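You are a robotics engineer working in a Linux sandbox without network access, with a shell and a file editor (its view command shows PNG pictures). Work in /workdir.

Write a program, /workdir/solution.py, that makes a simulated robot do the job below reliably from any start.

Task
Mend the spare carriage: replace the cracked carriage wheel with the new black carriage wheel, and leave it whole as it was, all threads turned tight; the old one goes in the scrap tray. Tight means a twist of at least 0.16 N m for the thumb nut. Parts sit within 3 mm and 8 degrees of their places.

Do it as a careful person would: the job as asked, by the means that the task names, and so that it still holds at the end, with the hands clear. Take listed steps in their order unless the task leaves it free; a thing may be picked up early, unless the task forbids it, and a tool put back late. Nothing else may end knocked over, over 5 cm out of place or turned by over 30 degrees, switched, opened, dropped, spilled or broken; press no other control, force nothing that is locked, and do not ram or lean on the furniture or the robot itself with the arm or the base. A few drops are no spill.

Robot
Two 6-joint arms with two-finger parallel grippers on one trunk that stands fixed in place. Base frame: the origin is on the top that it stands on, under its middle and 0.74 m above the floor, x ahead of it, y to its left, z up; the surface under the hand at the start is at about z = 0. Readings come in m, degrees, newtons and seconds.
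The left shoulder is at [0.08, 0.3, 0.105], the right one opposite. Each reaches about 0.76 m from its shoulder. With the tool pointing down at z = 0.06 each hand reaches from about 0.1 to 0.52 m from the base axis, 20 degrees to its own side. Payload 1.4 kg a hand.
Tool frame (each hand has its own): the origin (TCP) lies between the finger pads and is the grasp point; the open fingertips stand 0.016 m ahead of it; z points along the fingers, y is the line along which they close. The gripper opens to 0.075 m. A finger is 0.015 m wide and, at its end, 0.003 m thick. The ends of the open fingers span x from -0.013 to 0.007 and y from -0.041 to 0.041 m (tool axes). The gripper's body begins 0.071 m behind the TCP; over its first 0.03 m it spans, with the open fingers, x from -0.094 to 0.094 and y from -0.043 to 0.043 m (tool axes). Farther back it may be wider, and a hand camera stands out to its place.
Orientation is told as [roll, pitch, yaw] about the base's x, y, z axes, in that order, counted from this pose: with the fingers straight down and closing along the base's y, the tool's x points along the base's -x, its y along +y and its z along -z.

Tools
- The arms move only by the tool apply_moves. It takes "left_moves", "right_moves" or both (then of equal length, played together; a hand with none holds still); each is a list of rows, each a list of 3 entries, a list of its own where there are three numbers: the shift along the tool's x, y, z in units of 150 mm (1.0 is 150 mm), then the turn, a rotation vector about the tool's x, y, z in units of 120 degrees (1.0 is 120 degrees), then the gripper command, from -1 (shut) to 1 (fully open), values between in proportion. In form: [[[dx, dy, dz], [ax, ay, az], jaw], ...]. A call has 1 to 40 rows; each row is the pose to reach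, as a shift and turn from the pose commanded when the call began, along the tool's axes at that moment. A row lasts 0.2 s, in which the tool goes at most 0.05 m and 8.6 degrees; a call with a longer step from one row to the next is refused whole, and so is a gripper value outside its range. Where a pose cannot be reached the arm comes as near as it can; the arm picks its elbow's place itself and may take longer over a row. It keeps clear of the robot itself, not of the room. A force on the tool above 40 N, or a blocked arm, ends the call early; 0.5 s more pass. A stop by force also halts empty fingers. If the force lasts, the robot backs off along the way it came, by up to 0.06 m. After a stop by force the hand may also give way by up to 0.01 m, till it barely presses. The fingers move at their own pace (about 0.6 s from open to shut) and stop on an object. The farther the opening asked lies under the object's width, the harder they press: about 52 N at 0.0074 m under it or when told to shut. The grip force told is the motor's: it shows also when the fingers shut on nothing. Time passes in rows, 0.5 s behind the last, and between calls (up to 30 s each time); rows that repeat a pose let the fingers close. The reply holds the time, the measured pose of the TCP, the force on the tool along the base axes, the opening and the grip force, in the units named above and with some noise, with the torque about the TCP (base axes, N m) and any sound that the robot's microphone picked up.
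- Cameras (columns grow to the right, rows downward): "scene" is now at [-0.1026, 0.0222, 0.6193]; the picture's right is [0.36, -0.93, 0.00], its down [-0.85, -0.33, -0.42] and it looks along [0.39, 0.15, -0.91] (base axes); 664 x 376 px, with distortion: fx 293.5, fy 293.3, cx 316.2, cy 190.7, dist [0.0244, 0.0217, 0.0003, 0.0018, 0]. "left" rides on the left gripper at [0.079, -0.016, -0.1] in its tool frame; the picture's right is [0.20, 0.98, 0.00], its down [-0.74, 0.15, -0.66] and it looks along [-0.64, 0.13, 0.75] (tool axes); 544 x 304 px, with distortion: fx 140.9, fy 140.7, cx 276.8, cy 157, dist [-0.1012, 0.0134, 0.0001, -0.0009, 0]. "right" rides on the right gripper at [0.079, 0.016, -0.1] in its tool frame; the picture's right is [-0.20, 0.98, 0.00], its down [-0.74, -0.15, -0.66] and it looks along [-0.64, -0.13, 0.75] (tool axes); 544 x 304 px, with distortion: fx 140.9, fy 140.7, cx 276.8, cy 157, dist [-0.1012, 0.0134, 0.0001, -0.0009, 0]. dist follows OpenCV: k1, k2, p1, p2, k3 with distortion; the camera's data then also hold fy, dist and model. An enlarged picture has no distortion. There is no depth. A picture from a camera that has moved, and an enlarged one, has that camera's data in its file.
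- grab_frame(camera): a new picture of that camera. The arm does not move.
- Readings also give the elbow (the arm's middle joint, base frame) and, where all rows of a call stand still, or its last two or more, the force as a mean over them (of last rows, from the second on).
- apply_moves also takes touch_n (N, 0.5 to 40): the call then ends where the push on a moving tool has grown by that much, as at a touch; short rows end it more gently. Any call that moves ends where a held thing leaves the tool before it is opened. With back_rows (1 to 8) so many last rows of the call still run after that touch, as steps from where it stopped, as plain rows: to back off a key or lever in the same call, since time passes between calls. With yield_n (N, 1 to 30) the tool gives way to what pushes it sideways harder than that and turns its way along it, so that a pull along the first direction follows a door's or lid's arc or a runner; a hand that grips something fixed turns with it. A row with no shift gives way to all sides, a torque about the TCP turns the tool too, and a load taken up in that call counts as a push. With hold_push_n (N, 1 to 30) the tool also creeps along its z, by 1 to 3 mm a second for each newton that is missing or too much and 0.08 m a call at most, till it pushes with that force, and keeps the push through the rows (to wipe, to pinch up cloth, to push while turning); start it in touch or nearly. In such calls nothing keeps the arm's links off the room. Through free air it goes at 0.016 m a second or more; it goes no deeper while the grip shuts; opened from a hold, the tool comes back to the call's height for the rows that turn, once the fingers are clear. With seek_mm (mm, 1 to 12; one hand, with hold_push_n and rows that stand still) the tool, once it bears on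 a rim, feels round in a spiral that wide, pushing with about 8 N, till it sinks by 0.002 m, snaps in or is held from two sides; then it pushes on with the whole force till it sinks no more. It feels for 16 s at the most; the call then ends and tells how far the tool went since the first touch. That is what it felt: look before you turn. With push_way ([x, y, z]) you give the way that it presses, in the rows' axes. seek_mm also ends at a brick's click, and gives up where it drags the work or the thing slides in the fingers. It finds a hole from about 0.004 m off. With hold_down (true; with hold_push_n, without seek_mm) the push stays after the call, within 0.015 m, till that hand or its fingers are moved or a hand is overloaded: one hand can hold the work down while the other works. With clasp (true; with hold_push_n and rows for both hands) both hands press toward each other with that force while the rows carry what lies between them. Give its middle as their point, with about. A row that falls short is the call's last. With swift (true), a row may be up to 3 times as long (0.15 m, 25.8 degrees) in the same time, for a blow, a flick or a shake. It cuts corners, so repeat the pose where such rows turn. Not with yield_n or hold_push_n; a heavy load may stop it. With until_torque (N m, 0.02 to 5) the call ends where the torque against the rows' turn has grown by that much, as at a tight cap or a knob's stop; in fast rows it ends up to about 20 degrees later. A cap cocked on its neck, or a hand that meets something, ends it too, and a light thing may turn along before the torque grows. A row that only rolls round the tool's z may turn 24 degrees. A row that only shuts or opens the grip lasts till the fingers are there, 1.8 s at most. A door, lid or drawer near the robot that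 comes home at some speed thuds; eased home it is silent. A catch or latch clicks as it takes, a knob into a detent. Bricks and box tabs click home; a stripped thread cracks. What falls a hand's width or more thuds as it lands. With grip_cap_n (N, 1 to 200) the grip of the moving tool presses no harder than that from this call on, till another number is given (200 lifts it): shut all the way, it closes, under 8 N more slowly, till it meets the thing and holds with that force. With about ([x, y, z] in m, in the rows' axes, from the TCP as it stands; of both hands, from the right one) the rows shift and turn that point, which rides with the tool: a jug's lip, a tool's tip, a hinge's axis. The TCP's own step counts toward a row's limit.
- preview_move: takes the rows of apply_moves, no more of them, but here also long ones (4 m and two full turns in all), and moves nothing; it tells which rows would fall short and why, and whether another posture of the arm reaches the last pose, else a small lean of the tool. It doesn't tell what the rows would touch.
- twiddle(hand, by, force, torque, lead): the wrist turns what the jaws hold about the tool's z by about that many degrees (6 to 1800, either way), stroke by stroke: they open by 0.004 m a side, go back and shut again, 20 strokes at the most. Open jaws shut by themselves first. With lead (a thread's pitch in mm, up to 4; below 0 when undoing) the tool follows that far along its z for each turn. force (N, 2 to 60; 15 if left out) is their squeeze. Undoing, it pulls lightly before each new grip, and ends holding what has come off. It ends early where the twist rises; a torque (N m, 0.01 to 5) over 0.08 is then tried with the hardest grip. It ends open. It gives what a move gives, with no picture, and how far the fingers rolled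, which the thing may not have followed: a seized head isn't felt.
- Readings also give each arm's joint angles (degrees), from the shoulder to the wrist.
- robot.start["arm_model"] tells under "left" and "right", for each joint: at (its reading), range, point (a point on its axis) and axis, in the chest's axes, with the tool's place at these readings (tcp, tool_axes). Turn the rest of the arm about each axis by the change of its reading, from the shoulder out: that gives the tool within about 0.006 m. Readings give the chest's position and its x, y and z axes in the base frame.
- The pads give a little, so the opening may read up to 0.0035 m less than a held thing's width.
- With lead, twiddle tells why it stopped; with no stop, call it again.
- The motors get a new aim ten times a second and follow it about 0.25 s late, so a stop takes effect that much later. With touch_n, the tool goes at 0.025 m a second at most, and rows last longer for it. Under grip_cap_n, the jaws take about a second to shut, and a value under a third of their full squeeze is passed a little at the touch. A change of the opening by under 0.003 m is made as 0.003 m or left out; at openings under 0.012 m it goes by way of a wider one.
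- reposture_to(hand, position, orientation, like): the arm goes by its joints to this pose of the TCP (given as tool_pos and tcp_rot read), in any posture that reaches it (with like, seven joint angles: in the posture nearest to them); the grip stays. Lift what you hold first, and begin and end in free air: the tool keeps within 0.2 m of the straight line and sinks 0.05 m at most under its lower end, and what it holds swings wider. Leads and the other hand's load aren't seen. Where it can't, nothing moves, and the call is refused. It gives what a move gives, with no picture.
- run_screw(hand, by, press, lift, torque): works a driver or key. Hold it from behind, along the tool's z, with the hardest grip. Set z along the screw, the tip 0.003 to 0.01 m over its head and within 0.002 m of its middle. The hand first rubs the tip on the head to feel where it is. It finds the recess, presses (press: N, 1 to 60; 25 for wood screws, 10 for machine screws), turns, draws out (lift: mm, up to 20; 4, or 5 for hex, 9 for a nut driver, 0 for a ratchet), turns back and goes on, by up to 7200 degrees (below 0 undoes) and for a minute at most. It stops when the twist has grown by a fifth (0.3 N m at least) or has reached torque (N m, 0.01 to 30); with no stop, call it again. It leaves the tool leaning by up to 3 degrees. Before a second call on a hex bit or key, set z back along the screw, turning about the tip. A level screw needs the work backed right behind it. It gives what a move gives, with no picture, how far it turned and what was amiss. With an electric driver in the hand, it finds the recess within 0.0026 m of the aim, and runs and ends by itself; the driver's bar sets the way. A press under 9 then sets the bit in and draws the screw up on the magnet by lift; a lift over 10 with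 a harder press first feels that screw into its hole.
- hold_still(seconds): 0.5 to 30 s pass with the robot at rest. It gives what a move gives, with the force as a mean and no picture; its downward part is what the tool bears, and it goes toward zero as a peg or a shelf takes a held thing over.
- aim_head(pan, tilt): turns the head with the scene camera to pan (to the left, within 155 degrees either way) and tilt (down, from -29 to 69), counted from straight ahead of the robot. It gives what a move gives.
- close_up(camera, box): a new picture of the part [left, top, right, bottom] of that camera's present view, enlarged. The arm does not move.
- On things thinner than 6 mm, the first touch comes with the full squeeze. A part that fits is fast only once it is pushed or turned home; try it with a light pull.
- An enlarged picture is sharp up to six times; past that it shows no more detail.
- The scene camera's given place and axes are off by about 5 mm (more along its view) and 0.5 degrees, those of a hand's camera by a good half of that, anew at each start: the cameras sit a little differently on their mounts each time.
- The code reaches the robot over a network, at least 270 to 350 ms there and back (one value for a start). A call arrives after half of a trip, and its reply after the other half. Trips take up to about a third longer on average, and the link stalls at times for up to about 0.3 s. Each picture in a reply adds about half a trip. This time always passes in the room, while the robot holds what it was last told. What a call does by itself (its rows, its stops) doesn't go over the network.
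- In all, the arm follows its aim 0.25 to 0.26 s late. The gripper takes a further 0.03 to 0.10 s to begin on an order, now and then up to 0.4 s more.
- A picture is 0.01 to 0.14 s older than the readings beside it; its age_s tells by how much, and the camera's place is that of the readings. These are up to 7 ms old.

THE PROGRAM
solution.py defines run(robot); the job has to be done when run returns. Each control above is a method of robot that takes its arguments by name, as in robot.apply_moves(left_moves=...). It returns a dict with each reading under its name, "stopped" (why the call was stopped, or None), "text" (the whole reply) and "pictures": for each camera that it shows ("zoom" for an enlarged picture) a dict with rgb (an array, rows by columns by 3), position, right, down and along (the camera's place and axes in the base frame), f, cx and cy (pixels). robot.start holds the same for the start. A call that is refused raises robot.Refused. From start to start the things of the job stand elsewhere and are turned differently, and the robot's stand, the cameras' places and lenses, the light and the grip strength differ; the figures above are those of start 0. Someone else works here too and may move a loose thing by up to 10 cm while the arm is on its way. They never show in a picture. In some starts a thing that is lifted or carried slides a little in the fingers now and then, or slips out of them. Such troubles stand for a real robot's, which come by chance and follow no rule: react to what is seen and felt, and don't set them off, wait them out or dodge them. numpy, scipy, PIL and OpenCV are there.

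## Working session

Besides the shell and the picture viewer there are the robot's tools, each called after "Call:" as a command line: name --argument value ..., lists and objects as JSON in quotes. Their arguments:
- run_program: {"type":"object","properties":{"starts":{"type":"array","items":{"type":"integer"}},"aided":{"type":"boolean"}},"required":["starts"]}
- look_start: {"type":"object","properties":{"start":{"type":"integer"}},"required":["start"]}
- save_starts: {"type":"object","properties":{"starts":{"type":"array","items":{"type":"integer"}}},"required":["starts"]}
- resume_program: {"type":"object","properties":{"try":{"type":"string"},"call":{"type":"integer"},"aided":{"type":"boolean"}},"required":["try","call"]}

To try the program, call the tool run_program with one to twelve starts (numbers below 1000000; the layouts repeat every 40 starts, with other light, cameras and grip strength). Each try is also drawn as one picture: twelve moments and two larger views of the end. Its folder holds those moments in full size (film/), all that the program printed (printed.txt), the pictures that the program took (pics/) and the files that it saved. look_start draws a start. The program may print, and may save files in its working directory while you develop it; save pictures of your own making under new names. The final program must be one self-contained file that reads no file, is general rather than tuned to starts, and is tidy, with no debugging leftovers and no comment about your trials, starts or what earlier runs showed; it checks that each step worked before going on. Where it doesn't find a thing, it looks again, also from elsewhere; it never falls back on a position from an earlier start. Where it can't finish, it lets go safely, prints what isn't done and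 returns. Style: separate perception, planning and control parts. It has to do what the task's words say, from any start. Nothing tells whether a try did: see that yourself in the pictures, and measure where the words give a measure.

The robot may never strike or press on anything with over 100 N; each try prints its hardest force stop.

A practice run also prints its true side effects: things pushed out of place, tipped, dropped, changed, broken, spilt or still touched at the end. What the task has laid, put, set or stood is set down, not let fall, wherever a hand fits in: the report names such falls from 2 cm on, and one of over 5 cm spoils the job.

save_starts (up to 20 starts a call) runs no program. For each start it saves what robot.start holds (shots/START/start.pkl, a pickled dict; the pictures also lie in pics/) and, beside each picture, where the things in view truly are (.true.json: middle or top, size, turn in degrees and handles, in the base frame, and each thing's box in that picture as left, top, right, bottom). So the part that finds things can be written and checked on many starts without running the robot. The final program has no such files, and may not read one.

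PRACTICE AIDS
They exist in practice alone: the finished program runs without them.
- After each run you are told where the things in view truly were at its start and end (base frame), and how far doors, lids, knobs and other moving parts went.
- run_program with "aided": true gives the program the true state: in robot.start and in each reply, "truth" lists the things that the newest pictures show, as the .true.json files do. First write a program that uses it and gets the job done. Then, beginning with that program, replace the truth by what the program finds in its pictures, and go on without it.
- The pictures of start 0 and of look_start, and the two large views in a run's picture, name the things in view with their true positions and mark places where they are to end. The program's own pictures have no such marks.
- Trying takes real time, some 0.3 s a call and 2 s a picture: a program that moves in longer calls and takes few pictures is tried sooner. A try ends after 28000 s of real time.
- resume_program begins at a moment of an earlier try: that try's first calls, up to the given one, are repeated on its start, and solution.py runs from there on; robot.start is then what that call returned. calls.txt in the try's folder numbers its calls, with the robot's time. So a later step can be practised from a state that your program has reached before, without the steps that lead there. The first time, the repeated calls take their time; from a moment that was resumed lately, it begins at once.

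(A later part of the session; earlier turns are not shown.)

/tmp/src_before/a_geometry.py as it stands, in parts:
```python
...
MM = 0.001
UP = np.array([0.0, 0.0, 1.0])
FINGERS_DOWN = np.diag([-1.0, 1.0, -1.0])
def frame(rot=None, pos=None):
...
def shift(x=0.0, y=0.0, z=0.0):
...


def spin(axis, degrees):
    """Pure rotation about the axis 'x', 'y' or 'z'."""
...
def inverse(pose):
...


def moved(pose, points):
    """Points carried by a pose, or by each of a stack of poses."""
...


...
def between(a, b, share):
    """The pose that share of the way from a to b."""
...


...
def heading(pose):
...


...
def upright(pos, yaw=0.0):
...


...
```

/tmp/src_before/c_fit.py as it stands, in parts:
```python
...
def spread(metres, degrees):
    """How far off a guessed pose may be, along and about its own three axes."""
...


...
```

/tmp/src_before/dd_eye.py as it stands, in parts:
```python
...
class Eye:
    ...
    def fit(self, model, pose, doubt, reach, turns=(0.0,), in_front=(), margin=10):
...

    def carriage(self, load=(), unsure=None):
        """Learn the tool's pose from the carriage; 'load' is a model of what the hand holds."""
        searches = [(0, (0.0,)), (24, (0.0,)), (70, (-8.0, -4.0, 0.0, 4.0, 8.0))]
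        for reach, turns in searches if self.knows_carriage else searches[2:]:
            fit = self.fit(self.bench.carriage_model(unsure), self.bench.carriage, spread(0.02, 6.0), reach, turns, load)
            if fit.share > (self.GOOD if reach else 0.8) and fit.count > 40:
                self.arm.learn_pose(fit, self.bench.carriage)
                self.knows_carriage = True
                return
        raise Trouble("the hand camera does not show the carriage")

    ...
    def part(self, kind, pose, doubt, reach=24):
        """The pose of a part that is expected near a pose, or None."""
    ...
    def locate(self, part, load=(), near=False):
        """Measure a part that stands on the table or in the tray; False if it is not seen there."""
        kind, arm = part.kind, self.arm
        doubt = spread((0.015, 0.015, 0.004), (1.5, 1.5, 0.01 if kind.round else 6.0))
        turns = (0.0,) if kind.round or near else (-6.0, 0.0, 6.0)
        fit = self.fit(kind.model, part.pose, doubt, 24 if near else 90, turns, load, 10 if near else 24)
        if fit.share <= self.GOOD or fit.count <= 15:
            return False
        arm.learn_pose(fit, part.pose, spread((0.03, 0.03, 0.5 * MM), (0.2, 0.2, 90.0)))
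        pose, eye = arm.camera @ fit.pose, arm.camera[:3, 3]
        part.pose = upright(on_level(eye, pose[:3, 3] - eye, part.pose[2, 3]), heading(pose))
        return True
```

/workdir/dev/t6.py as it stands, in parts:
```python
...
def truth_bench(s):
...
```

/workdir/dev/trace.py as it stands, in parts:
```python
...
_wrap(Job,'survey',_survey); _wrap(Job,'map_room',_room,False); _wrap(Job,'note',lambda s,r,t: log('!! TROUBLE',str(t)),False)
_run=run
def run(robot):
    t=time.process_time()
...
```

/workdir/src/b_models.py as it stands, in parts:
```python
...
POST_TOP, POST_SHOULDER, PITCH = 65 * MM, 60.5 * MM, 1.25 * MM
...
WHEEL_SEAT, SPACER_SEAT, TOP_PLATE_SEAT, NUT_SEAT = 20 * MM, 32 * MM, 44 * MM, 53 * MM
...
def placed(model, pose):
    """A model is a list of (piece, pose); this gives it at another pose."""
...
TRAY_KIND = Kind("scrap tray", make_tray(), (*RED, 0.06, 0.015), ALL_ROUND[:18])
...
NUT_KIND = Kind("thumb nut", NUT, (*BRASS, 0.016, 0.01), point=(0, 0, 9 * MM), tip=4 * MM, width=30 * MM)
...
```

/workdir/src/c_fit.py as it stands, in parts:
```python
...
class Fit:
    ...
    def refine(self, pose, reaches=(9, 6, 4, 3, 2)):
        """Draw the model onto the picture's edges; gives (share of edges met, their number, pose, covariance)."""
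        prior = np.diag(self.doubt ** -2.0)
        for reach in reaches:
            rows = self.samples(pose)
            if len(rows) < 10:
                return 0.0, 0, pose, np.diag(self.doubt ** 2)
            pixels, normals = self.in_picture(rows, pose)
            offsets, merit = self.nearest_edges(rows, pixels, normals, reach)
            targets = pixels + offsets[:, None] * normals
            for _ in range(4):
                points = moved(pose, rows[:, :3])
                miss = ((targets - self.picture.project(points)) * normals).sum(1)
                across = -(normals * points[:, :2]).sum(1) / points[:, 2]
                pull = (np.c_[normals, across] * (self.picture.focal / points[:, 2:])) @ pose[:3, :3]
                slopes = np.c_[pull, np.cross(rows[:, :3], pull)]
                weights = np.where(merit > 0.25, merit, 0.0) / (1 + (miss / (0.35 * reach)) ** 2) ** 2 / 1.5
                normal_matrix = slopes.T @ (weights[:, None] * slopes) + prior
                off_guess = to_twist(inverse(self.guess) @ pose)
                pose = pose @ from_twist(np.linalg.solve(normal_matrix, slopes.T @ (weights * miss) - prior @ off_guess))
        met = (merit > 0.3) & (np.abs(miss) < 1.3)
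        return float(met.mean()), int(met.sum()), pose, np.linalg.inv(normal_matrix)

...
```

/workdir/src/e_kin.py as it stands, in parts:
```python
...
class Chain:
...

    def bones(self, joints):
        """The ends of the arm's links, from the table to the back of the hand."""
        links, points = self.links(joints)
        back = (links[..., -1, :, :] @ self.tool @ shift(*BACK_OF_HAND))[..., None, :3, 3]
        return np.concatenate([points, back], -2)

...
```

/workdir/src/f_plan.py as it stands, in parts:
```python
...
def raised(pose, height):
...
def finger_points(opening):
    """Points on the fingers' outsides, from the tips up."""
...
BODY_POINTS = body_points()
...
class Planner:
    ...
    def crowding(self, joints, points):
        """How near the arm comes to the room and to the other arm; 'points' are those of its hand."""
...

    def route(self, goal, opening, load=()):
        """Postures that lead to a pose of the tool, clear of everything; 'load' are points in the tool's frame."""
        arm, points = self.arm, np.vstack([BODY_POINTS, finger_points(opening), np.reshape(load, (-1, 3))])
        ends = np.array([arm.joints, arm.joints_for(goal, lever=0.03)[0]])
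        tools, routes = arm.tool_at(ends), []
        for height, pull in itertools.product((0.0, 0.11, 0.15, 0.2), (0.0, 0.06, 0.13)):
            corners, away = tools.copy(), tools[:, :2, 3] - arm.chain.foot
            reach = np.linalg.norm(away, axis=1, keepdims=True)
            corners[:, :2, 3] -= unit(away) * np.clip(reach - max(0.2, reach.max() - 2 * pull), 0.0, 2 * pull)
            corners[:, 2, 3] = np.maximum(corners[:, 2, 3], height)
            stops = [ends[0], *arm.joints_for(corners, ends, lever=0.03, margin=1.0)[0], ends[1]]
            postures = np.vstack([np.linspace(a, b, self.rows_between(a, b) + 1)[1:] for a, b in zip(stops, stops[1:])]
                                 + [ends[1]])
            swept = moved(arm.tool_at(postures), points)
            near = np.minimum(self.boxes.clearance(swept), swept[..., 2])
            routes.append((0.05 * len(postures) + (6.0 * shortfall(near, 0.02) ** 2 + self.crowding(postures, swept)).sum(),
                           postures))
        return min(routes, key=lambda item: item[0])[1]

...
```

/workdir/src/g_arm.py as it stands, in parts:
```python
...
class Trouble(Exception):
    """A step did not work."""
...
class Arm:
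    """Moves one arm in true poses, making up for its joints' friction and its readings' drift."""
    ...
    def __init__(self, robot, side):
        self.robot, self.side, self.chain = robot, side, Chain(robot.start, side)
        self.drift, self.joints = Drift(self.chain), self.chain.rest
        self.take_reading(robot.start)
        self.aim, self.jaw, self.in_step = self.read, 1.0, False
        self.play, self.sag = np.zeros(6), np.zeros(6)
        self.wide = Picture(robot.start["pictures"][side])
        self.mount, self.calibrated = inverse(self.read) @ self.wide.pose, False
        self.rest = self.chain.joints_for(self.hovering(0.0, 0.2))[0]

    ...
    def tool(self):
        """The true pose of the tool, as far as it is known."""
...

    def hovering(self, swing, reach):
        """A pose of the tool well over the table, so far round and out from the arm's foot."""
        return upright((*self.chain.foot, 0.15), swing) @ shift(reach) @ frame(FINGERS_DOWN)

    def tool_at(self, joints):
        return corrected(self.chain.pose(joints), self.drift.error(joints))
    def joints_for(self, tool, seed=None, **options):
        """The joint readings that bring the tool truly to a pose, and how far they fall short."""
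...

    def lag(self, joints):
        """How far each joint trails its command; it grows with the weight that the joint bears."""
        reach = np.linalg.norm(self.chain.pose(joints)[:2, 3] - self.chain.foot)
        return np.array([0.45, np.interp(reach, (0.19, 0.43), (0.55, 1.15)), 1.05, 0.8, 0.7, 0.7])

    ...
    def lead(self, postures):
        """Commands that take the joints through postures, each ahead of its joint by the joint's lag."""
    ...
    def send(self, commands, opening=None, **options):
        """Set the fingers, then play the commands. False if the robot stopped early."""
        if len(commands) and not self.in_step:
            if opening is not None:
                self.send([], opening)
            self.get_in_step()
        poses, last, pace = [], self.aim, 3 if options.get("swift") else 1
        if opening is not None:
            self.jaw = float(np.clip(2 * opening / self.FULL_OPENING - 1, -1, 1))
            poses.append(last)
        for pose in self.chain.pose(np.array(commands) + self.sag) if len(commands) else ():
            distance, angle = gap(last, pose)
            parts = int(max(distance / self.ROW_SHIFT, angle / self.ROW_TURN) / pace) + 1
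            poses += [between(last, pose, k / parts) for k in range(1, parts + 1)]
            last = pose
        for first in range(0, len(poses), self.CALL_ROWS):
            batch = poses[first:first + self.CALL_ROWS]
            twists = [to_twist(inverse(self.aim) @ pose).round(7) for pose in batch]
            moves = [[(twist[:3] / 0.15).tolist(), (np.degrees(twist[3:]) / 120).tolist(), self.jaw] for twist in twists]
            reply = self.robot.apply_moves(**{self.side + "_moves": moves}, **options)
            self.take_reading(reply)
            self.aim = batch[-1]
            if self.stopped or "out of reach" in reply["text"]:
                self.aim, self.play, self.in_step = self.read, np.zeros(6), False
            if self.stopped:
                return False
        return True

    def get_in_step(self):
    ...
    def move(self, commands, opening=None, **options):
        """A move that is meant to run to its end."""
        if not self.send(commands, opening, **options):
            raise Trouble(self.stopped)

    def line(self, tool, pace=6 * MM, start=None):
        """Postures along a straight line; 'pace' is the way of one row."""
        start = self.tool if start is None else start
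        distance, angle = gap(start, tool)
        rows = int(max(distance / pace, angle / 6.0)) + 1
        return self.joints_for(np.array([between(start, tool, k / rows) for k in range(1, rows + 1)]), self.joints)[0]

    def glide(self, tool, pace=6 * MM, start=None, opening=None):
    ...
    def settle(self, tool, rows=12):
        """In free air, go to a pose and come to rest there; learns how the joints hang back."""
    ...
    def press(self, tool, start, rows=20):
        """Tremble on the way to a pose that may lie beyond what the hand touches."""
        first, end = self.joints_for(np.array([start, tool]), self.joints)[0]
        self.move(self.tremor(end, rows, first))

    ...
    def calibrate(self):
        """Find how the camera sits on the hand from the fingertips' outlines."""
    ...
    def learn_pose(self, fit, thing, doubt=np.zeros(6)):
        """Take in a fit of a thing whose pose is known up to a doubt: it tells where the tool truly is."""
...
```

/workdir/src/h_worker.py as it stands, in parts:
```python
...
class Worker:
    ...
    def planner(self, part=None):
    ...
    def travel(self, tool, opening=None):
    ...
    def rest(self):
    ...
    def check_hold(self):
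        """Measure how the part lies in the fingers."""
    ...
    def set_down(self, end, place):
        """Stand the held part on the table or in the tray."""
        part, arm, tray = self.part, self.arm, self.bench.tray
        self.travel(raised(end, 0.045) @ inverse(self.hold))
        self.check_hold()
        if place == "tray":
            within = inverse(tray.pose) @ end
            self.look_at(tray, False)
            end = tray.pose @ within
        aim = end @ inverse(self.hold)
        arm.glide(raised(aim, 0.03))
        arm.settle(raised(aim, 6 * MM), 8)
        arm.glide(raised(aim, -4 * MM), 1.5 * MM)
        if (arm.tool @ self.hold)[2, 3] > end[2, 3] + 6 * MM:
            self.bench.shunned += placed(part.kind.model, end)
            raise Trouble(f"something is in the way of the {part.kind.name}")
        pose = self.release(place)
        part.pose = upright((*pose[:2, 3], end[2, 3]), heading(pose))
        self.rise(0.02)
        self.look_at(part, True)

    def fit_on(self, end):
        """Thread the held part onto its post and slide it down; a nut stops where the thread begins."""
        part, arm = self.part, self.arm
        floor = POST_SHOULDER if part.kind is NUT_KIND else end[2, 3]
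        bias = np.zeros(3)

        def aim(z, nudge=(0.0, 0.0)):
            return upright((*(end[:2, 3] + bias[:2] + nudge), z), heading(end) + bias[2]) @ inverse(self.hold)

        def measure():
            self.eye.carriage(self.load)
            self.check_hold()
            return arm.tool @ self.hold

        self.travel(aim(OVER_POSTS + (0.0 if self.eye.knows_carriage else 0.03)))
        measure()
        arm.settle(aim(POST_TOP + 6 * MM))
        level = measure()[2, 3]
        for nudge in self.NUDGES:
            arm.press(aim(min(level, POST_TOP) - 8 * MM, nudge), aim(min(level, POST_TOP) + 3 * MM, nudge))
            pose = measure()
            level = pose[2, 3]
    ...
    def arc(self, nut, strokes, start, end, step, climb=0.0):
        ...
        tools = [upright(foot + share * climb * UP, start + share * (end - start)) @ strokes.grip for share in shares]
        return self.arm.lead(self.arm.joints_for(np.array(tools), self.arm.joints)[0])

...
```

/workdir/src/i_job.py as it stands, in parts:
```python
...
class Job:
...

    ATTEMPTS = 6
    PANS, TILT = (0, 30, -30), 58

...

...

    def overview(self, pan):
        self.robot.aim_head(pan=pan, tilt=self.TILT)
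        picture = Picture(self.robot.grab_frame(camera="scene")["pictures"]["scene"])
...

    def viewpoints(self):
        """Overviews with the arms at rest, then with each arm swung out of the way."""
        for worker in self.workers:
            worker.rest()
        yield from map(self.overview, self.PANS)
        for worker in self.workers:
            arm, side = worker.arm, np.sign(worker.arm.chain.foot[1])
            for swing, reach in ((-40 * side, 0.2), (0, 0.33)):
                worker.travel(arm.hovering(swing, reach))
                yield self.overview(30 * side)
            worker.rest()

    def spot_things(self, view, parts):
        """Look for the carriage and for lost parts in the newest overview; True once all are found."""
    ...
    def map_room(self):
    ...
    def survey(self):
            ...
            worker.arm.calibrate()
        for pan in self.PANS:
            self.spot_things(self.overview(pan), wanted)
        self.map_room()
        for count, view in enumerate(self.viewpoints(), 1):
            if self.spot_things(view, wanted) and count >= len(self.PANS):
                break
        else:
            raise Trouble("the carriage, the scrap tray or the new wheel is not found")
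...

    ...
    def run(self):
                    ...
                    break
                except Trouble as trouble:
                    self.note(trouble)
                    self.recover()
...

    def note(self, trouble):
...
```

View /tmp/m.png

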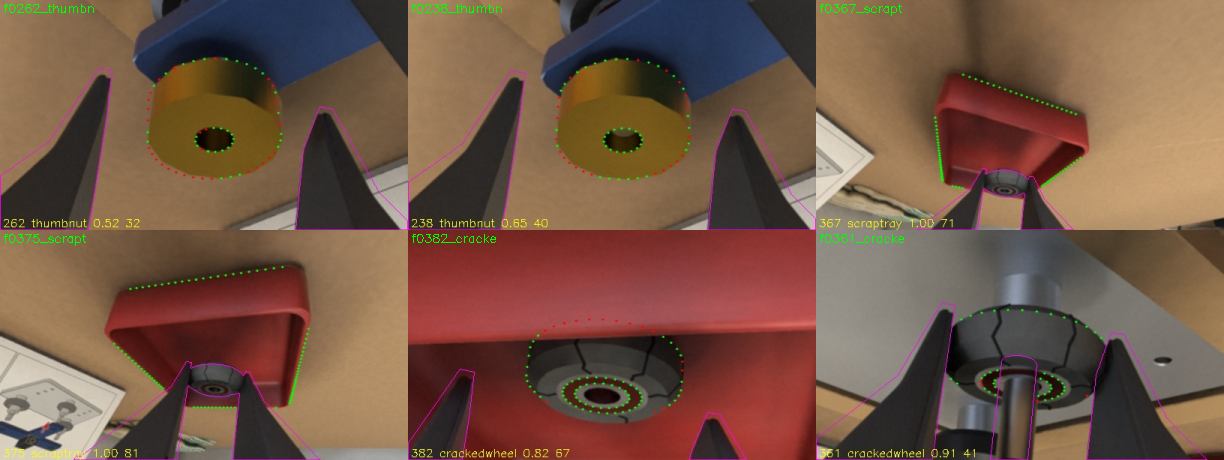

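```bash
cd /workdir && cat > dev/sub.py <<'EOF'
import os; os.chdir('/workdir')
def sub(path, old, new):
    s=open(path).read()
    assert s.count(old)==1, (path, old, s.count(old))
    open(path,'w').write(s.replace(old,new))
EOF
cd dev && python3 - <<'EOF'
from sub import sub
# fit tolerance grows with zoom
p='src/c_fit.py'
sub(p,'''        prior = np.diag(self.doubt ** -2.0)
        for reach in reaches:
''','''        prior, grain = np.diag(self.doubt ** -2.0), max(1.0, 0.25 * MM * self.picture.focal / max(pose[2, 3], 0.05))
        for reach in np.maximum(reaches, round(2 * grain)):
''')
sub(p,'(np.abs(miss) < 1.3)','(np.abs(miss) < 1.3 * grain)')
# carriage may shift in its nest
p='src/dd_eye.py'
sub(p,'''        """Learn the tool's pose from the carriage; 'load' is a model of what the hand holds."""
''','''        """Measure the carriage, which can shift a little in its nest; 'load' is a model of what the hand holds."""
''')
sub(p,'''                self.arm.learn_pose(fit, self.bench.carriage)
                self.knows_carriage = True
''','''                self.arm.learn_pose(fit, self.bench.carriage, spread((0.5 * MM, 0.5 * MM, 0.0), (0.0, 0.0, 0.7)))
                pose, self.knows_carriage = self.arm.camera @ fit.pose, True
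                self.bench.carriage = upright(moved(pose, TOP_PLATE_SEAT * UP) * (1, 1, 0), heading(pose))
''')
sub(p,'''spread((0.03, 0.03, 0.5 * MM), (0.2, 0.2, 90.0)))''','''spread((0.03, 0.03, 4 * MM if kind is TRAY_KIND else 0.5 * MM), (0.2, 0.2, 90.0)))''')
p='src/g_arm.py'
sub(p,'self.rest = self.chain.joints_for(self.hovering(0.0, 0.2))[0]','self.rest = self.chain.aloft(0.0)')
sub(p,'''    def hovering(self, swing, reach):
        """A pose of the tool well over the table, so far round and out from the arm's foot."""
        return upright((*self.chain.foot, 0.15), swing) @ shift(reach) @ frame(FINGERS_DOWN)

''','')
sub(p,'''    def lag(self, joints):''','''    def postures_for(self, tools):
        """Postures for a series of poses, each reached from the one before."""
        postures = [self.joints]
        for first in range(0, len(tools), 4):
            postures += list(self.joints_for(np.array(tools[first:first + 4]), postures[-1])[0])
        return postures[1:]

    def lag(self, joints):''')
sub(p,'np.interp(reach, (0.19, 0.43), (0.55, 1.15))','np.interp(reach, (0.19, 0.43, 0.6), (0.55, 1.15, 1.6))')
sub(p,'''        return self.joints_for(np.array([between(start, tool, k / rows) for k in range(1, rows + 1)]), self.joints)[0]''','''        return self.postures_for([between(start, tool, k / rows) for k in range(1, rows + 1)])''')
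sub(p,'''        first, end = self.joints_for(np.array([start, tool]), self.joints)[0]''','''        first, end = self.postures_for([start, tool])''')
sub(p,'''                self.aim, self.play, self.in_step = self.read, np.zeros(6), False
            if self.stopped:
                return False
        return True
''','''                self.aim, self.play, self.in_step = self.read, np.zeros(6), False
                return not self.stopped and first + self.CALL_ROWS >= len(poses)
        return True
''')
sub(p,'raise Trouble(self.stopped)','raise Trouble(self.stopped or "a pose is out of reach")')
p='src/e_kin.py'
sub(p,'''    def bones(self, joints):''','''    def aloft(self, inward):
        """A raised, drawn-in posture that leaves the table in view, swung inward by an angle."""
        swing = -inward * np.sign(self.foot[1])
        return self.joints_for(upright((*self.foot, 0.35), swing) @ shift(0.26) @ spin("y", -50) @ frame(FINGERS_DOWN))[0]

    def bones(self, joints):''')
p='src/f_plan.py'
sub(p,'''    def route(self, goal, opening, load=()):''','''    def resting_posture(self):
        """The raised posture that is clearest of the room."""
        swings = np.array([0.0, 15.0, 30.0, 45.0])
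        joints = np.array([self.arm.chain.aloft(swing) for swing in swings])
        points = moved(self.arm.chain.pose(joints), np.vstack([BODY_POINTS, finger_points(0.075)]))
        return joints[np.argmin(self.crowding(joints, points) + 0.02 * swings)]

    def route(self, goal, opening, load=()):''')
p='src/h_worker.py'
sub(p,'''        return self.arm.lead(self.arm.joints_for(np.array(tools), self.arm.joints)[0])''','''        return self.arm.lead(self.arm.postures_for(tools))''')
sub(p,'''        arm.glide(raised(aim, 0.03))
        arm.settle(raised(aim, 6 * MM), 8)
        arm.glide(raised(aim, -4 * MM), 1.5 * MM)
        if (arm.tool @ self.hold)[2, 3] > end[2, 3] + 6 * MM:
            self.bench.shunned += placed(part.kind.model, end)
''','''        arm.glide(raised(aim, 0.03))
        arm.settle(raised(aim, 10 * MM), 8)
        for depth in np.array([4.0, 9.0, 14.0]) * MM:
            before = arm.tool[2, 3]
            arm.glide(raised(aim, -depth), 2 * MM)
            above = arm.tool[2, 3] - aim[2, 3]
            if above < 1 * MM or (above < 8 * MM and before - arm.tool[2, 3] < 1 * MM):
                break
        if above > 8 * MM:
            self.bench.shunned += placed(part.kind.model, end)
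''')
sub(p,'''        floor = POST_SHOULDER if part.kind is NUT_KIND else end[2, 3]
        bias = np.zeros(3)

        def aim(z, nudge=(0.0, 0.0)):
            return upright((*(end[:2, 3] + bias[:2] + nudge), z), heading(end) + bias[2]) @ inverse(self.hold)

        def measure():
            self.eye.carriage(self.load)
            self.check_hold()
            return arm.tool @ self.hold
''','''        end, bias = inverse(self.bench.carriage) @ end, np.zeros(3)
        floor = POST_SHOULDER if part.kind is NUT_KIND else end[2, 3]

        def aim(z, nudge=(0.0, 0.0)):
            pose = upright((*(end[:2, 3] + bias[:2] + nudge), z), heading(end) + bias[2])
            return self.bench.carriage @ pose @ inverse(self.hold)

        def measure():
            self.eye.carriage(self.load)
            self.check_hold()
            return inverse(self.bench.carriage) @ arm.tool @ self.hold
''')
p='src/i_job.py'
sub(p,'''        """Overviews with the arms at rest, then with each arm swung out of the way."""
        for worker in self.workers:
            worker.rest()
        yield from map(self.overview, self.PANS)
        for worker in self.workers:
            arm, side = worker.arm, np.sign(worker.arm.chain.foot[1])
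            for swing, reach in ((-40 * side, 0.2), (0, 0.33)):
                worker.travel(arm.hovering(swing, reach))
                yield self.overview(30 * side)
            worker.rest()
''','''        """Overviews with the arms raised, then with the head lower and higher, then with each arm swung aside."""
        for worker in self.workers:
            worker.rest()
        for tilt in self.TILTS:
            yield from (self.overview(pan, tilt) for pan in self.PANS)
        for worker in self.workers:
            worker.travel(worker.arm.tool_at(worker.arm.chain.aloft(50.0)))
            yield self.overview(45 * np.sign(worker.arm.chain.foot[1]), self.TILTS[0])
            worker.rest()
''')
sub(p,'PANS, TILT = (0, 30, -30), 58','PANS, TILTS = (0, 30, -30), (58, 68, 44)')
sub(p,'''    def overview(self, pan):
        self.robot.aim_head(pan=pan, tilt=self.TILT)''','''    def overview(self, pan, tilt):
        self.robot.aim_head(pan=pan, tilt=tilt)''')
sub(p,'''        for worker in self.workers:
            worker.arm.calibrate()
        for pan in self.PANS:
            self.spot_things(self.overview(pan), wanted)
        self.map_room()
''','''        for pan in self.PANS:
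            self.spot_things(self.overview(pan, self.TILTS[0]), wanted)
        self.map_room()
        for worker in self.workers:
            worker.arm.calibrate()
            worker.arm.rest = worker.planner().resting_posture()
''')
sub(p,'''                except Trouble as trouble:
                    self.note(trouble)''','''                except (Trouble, self.robot.Refused) as trouble:
                    self.note(trouble)''')
sub('dev/trace.py','''_run=run
''','''_send=Arm.send; _D=open('sends.txt','w')
def _send2(self,commands,opening=None,**k):
    before=self.joints; r=_send(self,commands,opening,**k)
    if len(commands) and r:
        import sys
        print(_S['calls'],self.side,sys._getframe(2).f_code.co_name,int(self.jaw==-1),len(commands),*np.r_[before,commands[max(0,len(commands)-3)],commands[-1],self.play,self.sag,self.joints].round(3),file=_D,flush=True)
    return r
Arm.send=_send2
_run=run
''')
EOF
cd /workdir; dev/build.sh dev/trace.py && cd dev && python3 t6.py 0 4 | cut -c1-250; cat > t10.py <<'EOF'
from t6 import *
for s in map(int,sys.argv[1:]):
    job=truth_bench(s); out=[]
    for w in job.workers:
        j=w.planner().resting_posture(); r=w.planner().route(w.arm.tool_at(j),0.075)
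        out.append((w.arm.side,w.arm.read[:3,3].round(2).tolist(),int(j[0].round()),len(r),np.abs(r[-1]-j).max().round(2)))
    print(s,out)
EOF
python3 t10.py 0 4 12 13 28 2>&1 | sed 's/np.float64//g'
```

```text
0 right 2s S0/180 0:0.5, S5/180 5:0.6, S10/180 0:1.2, 10:3.0, 0:0.8, 30:3.1|5:0.1, 0:0.0|20:1.2, 0:0.0, 10:1.2, 0:0.0, 5:0.1, 0:0.6
4 left 2s S0/180 5:0.7, S5/180 0:0.9, S10/180 10:1.3, 10:2.0, 0:0.7, 15:0.7|--, 0:0.0|40:6.5, 0:0.0, 10:0.4, 5:0.1, 0:0.0, 10:0.4
0 [('right', [0.4, -0.3, 0.12], 0, 14, (0.0)), ('left', [0.4, 0.29, 0.11], 0, 14, (0.0))]
4 [('left', [0.4, 0.29, 0.14], 0, 13, (0.0)), ('right', [0.31, -0.3, 0.18], 30, 12, (0.0))]
12 [('left', [0.4, 0.29, 0.12], 0, 14, (0.0)), ('right', [0.39, -0.22, 0.12], 45, 23, (0.0))]
13 [('left', [0.4, 0.3, 0.12], 0, 22, (0.0)), ('right', [0.39, -0.22, 0.12], 45, 16, (0.0))]
28 [('left', [0.4, 0.29, 0.12], 0, 13, (0.0)), ('right', [0.39, -0.22, 0.12], 30, 22, (0.0))]
```

Call:
run_program --starts '[62,87,84,70]'

```text
start 62: the program ran to its end; ended at 251 s after 121 calls; force stops 0; side effects: none; picture: runs/015_start62/film.png
truly, at the start (base frame, m): wheel spacer middle [0.32, -0.07, 0.014], turned -90.0 degrees; wheel spacer middle [0.32, -0.07, 0.038], turned -90.0 degrees; black carriage wheel middle [0.235, -0.066, 0.006], turned 179.0 degrees; wheel spacer middle [0.396, -0.018, 0.014], turned -90.0 degrees; wheel spacer middle [0.396, -0.018, 0.038], turned -90.0 degrees; black carriage wheel middle [0.396, -0.018, 0.026], turned -90.0 degrees; black carriage wheel middle [0.396, -0.122, 0.026], turned -90.0 degrees; top plate middle [0.358, -0.07, 0.058], turned -90.0 degrees; thumb nut middle [0.32, -0.07, 0.06], turned -90.0 degrees; thumb nut middle [0.396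, -0.018, 0.06], turned -90.0 degrees; thumb nut middle [0.396, -0.122, 0.06], turned -90.0 degrees; cracked carriage wheel middle [0.32, -0.07, 0.026], turned -90.0 degrees; scrap tray top [0.335, 0.198, 0.004], turned -70.0 degrees; scrap tray middle [0.335, 0.198, 0.015], turned -70.0 degrees; leaflet middle [0.569, -0.165, 0.133], turned -93.0 degrees; carriage plate middle [0.36, -0.07, 0.032], turned -90.0 degrees
truly, at the end (base frame, m): black carriage wheel middle [0.235, -0.066, 0.006], turned 179.0 degrees; wheel spacer middle [0.395, -0.017, 0.014], turned -90.0 degrees; wheel spacer middle [0.395, -0.017, 0.038], turned -90.0 degrees; black carriage wheel middle [0.395, -0.017, 0.026], turned -90.0 degrees; wheel spacer middle [0.395, -0.121, 0.038], turned -90.0 degrees; black carriage wheel middle [0.395, -0.121, 0.026], turned -90.0 degrees; top plate middle [0.357, -0.069, 0.058], turned -90.0 degrees; thumb nut middle [0.333, -0.066, 0.066], turned 43.0 degrees; thumb nut middle [0.395, -0.017, 0.06], turned -90.0 degrees; thumb nut middle [0.395, -0.121, 0.06], turned -90.0 degrees; cracked carriage wheel middle [0.319, -0.069, 0.026], turned -91.0 degrees; scrap tray top [0.335, 0.198, 0.004], turned -70.0 degrees; carriage plate middle [0.359, -0.069, 0.032], turned -90.0 degrees; leaflet middle [0.569, -0.165, 0.133], turned -93.0 degrees; scrap tray middle [0.335, 0.198, 0.015], turned -70.0 degrees
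Trying again: the thumb nut is not seen on its post
Trying again: the fingers did not close on the thumb nut
Trying again: the fingers did not close on the thumb nut
Trying again: the fingers did not close on the thumb nut
Trying again: the fingers did not close on the thumb nut
Trying again: the fingers did not close on the thumb nut
Not done: could not remove the thumb nut

start 87: the program ran to its end; ended at 1666 s after 780 calls; force stops 3, the hardest at 40 N; side effects: none; picture: runs/015_start87/film.png
truly, at the start (base frame, m): black carriage wheel middle [0.247, 0.195, 0.006], turned 36.0 degrees; wheel spacer middle [0.55, 0.202, 0.014], turned -135.0 degrees; black carriage wheel middle [0.55, 0.202, 0.026], turned -135.0 degrees; wheel spacer middle [0.477, 0.129, 0.014], turned -135.0 degrees; wheel spacer middle [0.477, 0.129, 0.038], turned -135.0 degrees; black carriage wheel middle [0.477, 0.129, 0.026], turned -135.0 degrees; top plate middle [0.486, 0.192, 0.058], turned -135.0 degrees; thumb nut middle [0.46, 0.219, 0.06], turned -135.0 degrees; thumb nut middle [0.55, 0.202, 0.06], turned -135.0 degrees; thumb nut middle [0.477, 0.129, 0.06], turned -135.0 degrees; cracked carriage wheel middle [0.46, 0.219, 0.026], turned -135.0 degrees; scrap tray top [0.638, 0.363, 0.004], turned -150.0 degrees; duct tape middle [0.339, -0.396, 0.024], turned -115.0 degrees; carriage plate middle [0.488, 0.191, 0.032], turned -135.0 degrees; scrap tray middle [0.638, 0.363, 0.015], turned -150.0 degrees; leaflet middle [0.707, 0.059, 0.133], turned -132.0 degrees
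truly, at the end (base frame, m): wheel spacer middle [0.46, 0.218, 0.014], turned -128.0 degrees; wheel spacer middle [0.46, 0.218, 0.038], turned -126.0 degrees; black carriage wheel middle [0.46, 0.218, 0.026], turned 54.0 degrees; black carriage wheel middle [0.55, 0.201, 0.026], turned -135.0 degrees; wheel spacer middle [0.476, 0.127, 0.038], turned -136.0 degrees; black carriage wheel middle [0.476, 0.127, 0.026], turned -136.0 degrees; top plate middle [0.486, 0.191, 0.058], turned -135.0 degrees; thumb nut middle [0.46, 0.218, 0.06], turned 152.0 degrees; thumb nut middle [0.55, 0.201, 0.06], turned -35.0 degrees; thumb nut middle [0.477, 0.127, 0.06], turned 102.0 degrees; cracked carriage wheel middle [0.608, 0.346, 0.01], turned -80.0 degrees; scrap tray top [0.631, 0.357, 0.004], turned -149.0 degrees; duct tape middle [0.339, -0.396, 0.024], turned -115.0 degrees; carriage plate middle [0.488, 0.19, 0.032], turned -135.0 degrees
Trying again: stopped in row 4 (left hand): the force on the tool passed its limit at 40 N (the readings are from after the stop); the commanded pose is now the measured one
Trying again: stopped in row 3 (left hand): the force on the tool passed its limit at 40 N (the readings are from after the stop); the commanded pose is now the measured one
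Trying again: stopped in row 4 (left hand): the force on the tool passed its limit at 40 N (the readings are from after the stop); the commanded pose is now the measured one

start 84: the program ran to its end; ended at 1063 s after 722 calls; force stops 0; side effects: none; picture: runs/015_start84/film.png
truly, at the start (base frame, m): black carriage wheel middle [0.227, 0.172, 0.006], turned -138.0 degrees; wheel spacer middle [0.444, 0.238, 0.014], turned -135.0 degrees; black carriage wheel middle [0.444, 0.238, 0.026], turned -135.0 degrees; wheel spacer middle [0.371, 0.164, 0.014], turned -135.0 degrees; wheel spacer middle [0.371, 0.164, 0.038], turned -135.0 degrees; black carriage wheel middle [0.371, 0.164, 0.026], turned -135.0 degrees; top plate middle [0.38, 0.228, 0.058], turned -135.0 degrees; thumb nut middle [0.354, 0.255, 0.06], turned -135.0 degrees; thumb nut middle [0.444, 0.238, 0.06], turned -135.0 degrees; thumb nut middle [0.371, 0.164, 0.06], turned -135.0 degrees; cracked carriage wheel middle [0.354, 0.255, 0.026], turned -135.0 degrees; scrap tray top [0.566, 0.431, 0.004], turned -131.0 degrees; carriage plate middle [0.382, 0.226, 0.032], turned -135.0 degrees; duct tape middle [0.233, -0.361, 0.024], turned -115.0 degrees; scrap tray middle [0.566, 0.431, 0.015], turned -131.0 degrees; leaflet middle [0.502, -0.023, 0.133], turned -131.0 degrees
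truly, at the end (base frame, m): wheel spacer middle [0.354, 0.253, 0.014], turned -136.0 degrees; black carriage wheel middle [0.227, 0.172, 0.006], turned -138.0 degrees; wheel spacer middle [0.444, 0.236, 0.038], turned -135.0 degrees; black carriage wheel middle [0.444, 0.236, 0.026], turned -135.0 degrees; wheel spacer middle [0.37, 0.163, 0.038], turned -135.0 degrees; black carriage wheel middle [0.37, 0.163, 0.026], turned -135.0 degrees; top plate middle [0.341, 0.458, 0.014], turned -59.0 degrees; thumb nut middle [0.243, 0.084, 0.007], turned 6.0 degrees; thumb nut middle [0.286, 0.34, 0.007], turned -114.0 degrees; thumb nut middle [0.166, 0.042, 0.007], turned -59.0 degrees; cracked carriage wheel middle [0.572, 0.438, 0.01], turned -113.0 degrees; scrap tray top [0.566, 0.435, 0.004], turned -131.0 degrees; duct tape middle [0.233, -0.361, 0.024], turned -115.0 degrees; carriage plate middle [0.382, 0.225, 0.032], turned -135.0 degrees; leaflet middle [0.502, -0.023, 0.133], turned -131.0 degrees; scrap tray middle [0.566, 0.435, 0.015], turned -131.0 degrees
Trying again: the cracked wheel is not where it was
Trying again: the cracked wheel is not found
Trying again: the cracked wheel is not found
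Trying again: the cracked wheel is not found
Trying again: the cracked wheel is not found
Trying again: the cracked wheel is not found
Not done: could not scrap the cracked wheel

start 70: the program ran to its end; ended at 59 s after 43 calls; force stops 0; side effects: none; picture: runs/015_start70/film.png
truly, at the start (base frame, m): black carriage wheel middle [0.241, 0.13, 0.006], turned -157.0 degrees; wheel spacer middle [0.479, 0.202, 0.014], turned -135.0 degrees; black carriage wheel middle [0.479, 0.202, 0.026], turned -135.0 degrees; wheel spacer middle [0.406, 0.129, 0.014], turned -135.0 degrees; wheel spacer middle [0.406, 0.129, 0.038], turned -135.0 degrees; black carriage wheel middle [0.406, 0.129, 0.026], turned -135.0 degrees; top plate middle [0.416, 0.192, 0.058], turned -135.0 degrees; thumb nut middle [0.389, 0.219, 0.06], turned -135.0 degrees; thumb nut middle [0.479, 0.202, 0.06], turned -135.0 degrees; thumb nut middle [0.406, 0.129, 0.06], turned -135.0 degrees; cracked carriage wheel middle [0.389, 0.219, 0.026], turned -135.0 degrees; scrap tray top [0.679, 0.388, 0.004], turned -136.0 degrees; duct tape middle [0.269, -0.396, 0.024], turned -115.0 degrees; carriage plate middle [0.417, 0.191, 0.032], turned -135.0 degrees; scrap tray middle [0.679, 0.388, 0.015], turned -136.0 degrees; leaflet middle [0.572, -0.038, 0.133], turned -139.0 degrees
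truly, at the end (base frame, m): black carriage wheel middle [0.241, 0.13, 0.006], turned -157.0 degrees; black carriage wheel middle [0.479, 0.202, 0.026], turned -135.0 degrees; black carriage wheel middle [0.406, 0.129, 0.026], turned -135.0 degrees; top plate middle [0.416, 0.192, 0.058], turned -135.0 degrees; thumb nut middle [0.389, 0.219, 0.06], turned -135.0 degrees; thumb nut middle [0.479, 0.202, 0.06], turned -135.0 degrees; thumb nut middle [0.406, 0.129, 0.06], turned -135.0 degrees; cracked carriage wheel middle [0.389, 0.219, 0.026], turned -135.0 degrees; scrap tray top [0.679, 0.388, 0.004], turned -136.0 degrees; duct tape middle [0.269, -0.396, 0.024], turned -115.0 degrees; carriage plate middle [0.417, 0.191, 0.032], turned -135.0 degrees; leaflet middle [0.572, -0.038, 0.133], turned -139.0 degrees
Not done: the carriage, the scrap tray or the new wheel is not found
```

```bash
cd /workdir && sed -n 9,100p runs/015_start62/log.txt | grep -v "> travel\|> rest\|> close_in" | sed 's/  */ /g' | cut -c1-130 | head -64
```

```text
 23 32.1 carriage [364.2 -62.1 0.0 h0 t0.0] cracked [-40. 0.] tray [340.1 208.6 0.0 h110 t0.0] wheel [238.1 -59.3 0.0 h0 t0.0]
 23 32.1 > remove thumb nut(carriage 0.0)
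 23 32.1 > unscrew right thumb nut(carriage 0.0) S0/-48..132
 25 38.3 fit carriage 0.97 336 d [-4.5 -4.1 0.1] [ 1.6 0.3 -2. ] sd [0.2 0.1 0.2] [0.2 0.3 0.1]
 27 40.8 fit carriage 0.96 298 d [0.3 0.2 0.5] [ 0.1 -0.1 -0.2] sd [0.2 0.1 0.2] [0.2 0.4 0.1]
 29 42.4 fit carriage 0.94 292 d [-2.6 0.8 -0.1] [-0.1 0.1 0.3] sd [0.2 0.1 0.2] [0.2 0.4 0.1]
 30 46.9 settled [-0.6 -1.4 -1.8] [-0.2 0.3 -0. ] sag [ 0.1 -0. -0.1 0. 0. 0. ]
 31 46.9 fit carriage 0.95 267 d [1.9 0.2 0.4] [ 0.1 -0.1 -0.1] sd [0.2 0.1 0.2] [0.2 0.4 0.1]
 32 51.1 settled [-0.7 -0.9 0.4] [-0. 0. -0.] sag [ 0.1 0.1 -0.2 0. 0. 0.1]
 33 51.1 fit carriage 0.94 279 d [-0.1 -0.2 -0. ] [ 0.1 -0.1 -0. ] sd [0.2 0.1 0.2] [0.2 0.4 0.1]
 34 51.1 fit thumbnut 0.95 59 d [ 0.1 -0. 0.1] [-0.2 -0.5 -0. ] sd [0.2 0.2 0.3] [0.6 0.6 0. ]
 34 51.1 lift 0.084 believed 0.0
 35 58.4 turned True tool [321.6 -61.0 75.7 h-50 t0.5] F [0.8, 3.1, 1.1] T -0.08 o 28.9
 37 64.5 settled [-0.4 -0.4 -1.5] [-0.1 0.2 -0. ] sag [ 0.1 -0. -0.2 0. 0. 0.1]
 37 64.5 swung None tool [323.3 -62.5 72.1 h132 t0.2] F [-3.2, -1.3, -1.5] T 0.0 o 46.6
 38 68.2 turned True tool [321.6 -60.3 74.1 h-50 t0.5] F [1.2, 3.2, -0.1] T -0.12 o 28.9
 40 74.2 settled [-1.2 -0.8 -2. ] [-0.3 0.4 -0. ] sag [ 0.1 -0.1 -0.3 0. 0. 0. ]
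 40 74.2 swung None tool [322.5 -62.8 72.3 h132 t0.4] F [-0.8, 0.4, -1.3] T -0.01 o 46.6
 41 77.9 turned True tool [321.5 -60.8 74.4 h-51 t0.5] F [1.3, 2.4, -0.2] T -0.08 o 28.9
 43 84.2 settled [ 0.7 -0.6 -0.4] [-0. 0.1 0.1] sag [ 0.1 -0.1 -0.3 0. 0. 0.1]
 43 84.2 swung None tool [324.4 -62.7 74.5 h132 t0.1] F [1.9, 2.0, 0.9] T -0.04 o 47.0
 44 84.2 fit carriage 0.96 288 d [0.4 0.8 0. ] [ 0. -0.1 -0.1] sd [0.2 0.1 0.2] [0.2 0.4 0.1]
 45 84.2 fit thumbnut 0.98 61 d [ 0. -0.2 0.2] [-0.1 -0.3 -0. ] sd [0.2 0.2 0.3] [0.6 0.6 0. ]
 45 84.2 lift 2.035 believed 1.875
 46 88.9 turned True tool [321.0 -60.2 76.7 h-51 t0.5] F [0.9, 2.2, 1.1] T -0.07 o 28.9
 47 92.2 swung None tool [320.7 -63.5 75.5 h135 t0.4] F [3.7, 3.4, 1.2] T 0.03 o 47.0
 48 95.9 turned True tool [321.9 -61.6 76.8 h-51 t0.7] F [1.8, 3.1, 0.1] T -0.05 o 28.9
 50 102.0 settled [-1.6 -0.1 0.7] [-0.1 0.1 -0.1] sag [ 0.1 -0. -0.3 -0.1 0. 0.1]
 50 102.0 swung None tool [322.1 -61.9 76.9 h132 t0.2] F [-1.5, -1.2, -0.8] T -0.05 o 47.0
 51 105.6 turned True tool [321.3 -61.3 78.1 h-51 t0.8] F [0.8, 2.7, 2.0] T -0.09 o 28.9
 53 111.7 settled [ 0. 0.5 -0.1] [ 0. -0. 0.1] sag [ 0.1 -0.1 -0.3 -0. 0. 0.1]
 53 111.7 swung None tool [323.8 -61.3 76.7 h132 t0.0] F [0.0, 0.3, -0.9] T -0.01 o 46.6
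 54 111.7 fit carriage 0.93 279 d [-0. 0.3 0. ] [-0. -0.1 0.1] sd [0.2 0.1 0.2] [0.2 0.4 0.1]
 55 111.7 fit thumbnut 0.95 59 d [-0.1 -0.1 0.1] [ 0.1 -0.3 0. ] sd [0.2 0.2 0.3] [0.7 0.7 0. ]
 55 111.7 lift 3.93 believed 3.826
 56 116.4 turned True tool [321.2 -60.4 78.6 h-51 t0.5] F [0.8, 3.3, 1.7] T -0.09 o 28.9
 58 122.6 settled [-1. 0.2 -1.1] [-0.2 0.1 -0. ] sag [ 0. -0.1 -0.4 -0. 0. 0. ]
 58 122.6 swung None tool [322.7 -61.6 76.4 h132 t0.2] F [-1.8, -1.0, -0.5] T 0.0 o 46.6
 59 126.2 turned True tool [321.9 -61.0 78.7 h-51 t0.5] F [1.1, 3.0, 0.8] T -0.08 o 28.5
 60 129.4 swung None tool [320.7 -62.6 77.5 h135 t0.3] F [4.0, 3.5, 1.0] T 0.05 o 47.4
 61 133.1 turned True tool [322.4 -61.3 79.4 h-51 t0.6] F [1.3, 2.6, 0.1] T -0.1 o 27.0
 62 136.3 swung None tool [320.6 -63.3 78.1 h135 t0.3] F [3.2, 3.6, 1.7] T 0.04 o 47.0
 63 136.3 fit carriage 0.95 285 d [-1.4 -0.7 0.2] [-0.2 -0. 2.6] sd [0.2 0.1 0.2] [0.2 0.4 0.1]
 64 136.3 fit thumbnut 0.94 58 d [-0.3 -0.4 0.1] [ 0.3 -1. 0. ] sd [0.2 0.2 0.3] [0.6 0.7 0. ]
 64 136.3 lift 5.81 believed 5.721
 65 141.1 turned True tool [321.5 -61.8 79.6 h-51 t0.8] F [1.5, 2.4, -0.4] T -0.07 o 27.0
 66 144.3 swung None tool [320.7 -65.0 78.3 h135 t0.3] F [3.6, 3.8, 1.4] T 0.01 o 47.0
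 67 147.9 turned True tool [321.7 -61.8 79.9 h-51 t0.7] F [1.8, 2.3, 0.7] T -0.07 o 27.0
 68 151.2 swung None tool [321.5 -65.1 80.1 h135 t0.3] F [4.2, 3.3, 1.6] T 0.06 o 47.0
 69 159.8 turned True tool [321.3 -61.4 81.0 h-50 t0.3] F [0.7, 2.0, 0.7] T -0.11 o 27.0
 70 163.2 swung None tool [323.0 -62.9 79.9 h133 t0.3] F [3.3, 3.6, 1.5] T 0.03 o 47.0
 71 163.2 fit carriage 0.94 271 d [ 1.4 -0.7 1.4] [ 0.1 0.1 -1.2] sd [0.2 0.1 0.2] [0.2 0.4 0.1]
 72 163.2 fit thumbnut 0.95 59 d [-0.3 -0.3 0.2] [ 0.5 -0.4 0. ] sd [0.2 0.2 0.3] [0.7 0.7 0. ]
 72 163.2 lift 7.664 believed 7.5
 73 170.8 turned True tool [326.1 -61.6 83.5 h-50 t0.7] F [4.1, 3.4, 0.4] T -0.08 o 27.0
 74 174.5 swung None tool [320.9 -64.1 80.6 h136 t0.3] F [4.0, 3.4, 0.4] T 0.04 o 47.0
 75 174.5 fit carriage 0.95 288 d [-1.9 -1. 0.2] [-0.1 0.2 1.7] sd [0.2 0.1 0.2] [0.2 0.4 0.1]
 76 174.5 fit thumbnut 0.23 14 d [ 0.5 0.4 -0.6] [-2.4 3.1 -0. ] sd [0.3 0.4 0.5] [1.2 1.1 0. ]
 76 174.5 !! TROUBLE the thumb nut is not seen on its post
 76 174.5 > recover right
 76 174.5 > rise right 0.01454 0.005
 77 176.9 > recover left
 77 176.9 > remove thumb nut(carriage 7.5)
 77 176.9 > take right thumb nut(carriage 7.5) T(cost 0.6 lean 0 end [170.0 10.0 0.0 h70 t0.0])
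```

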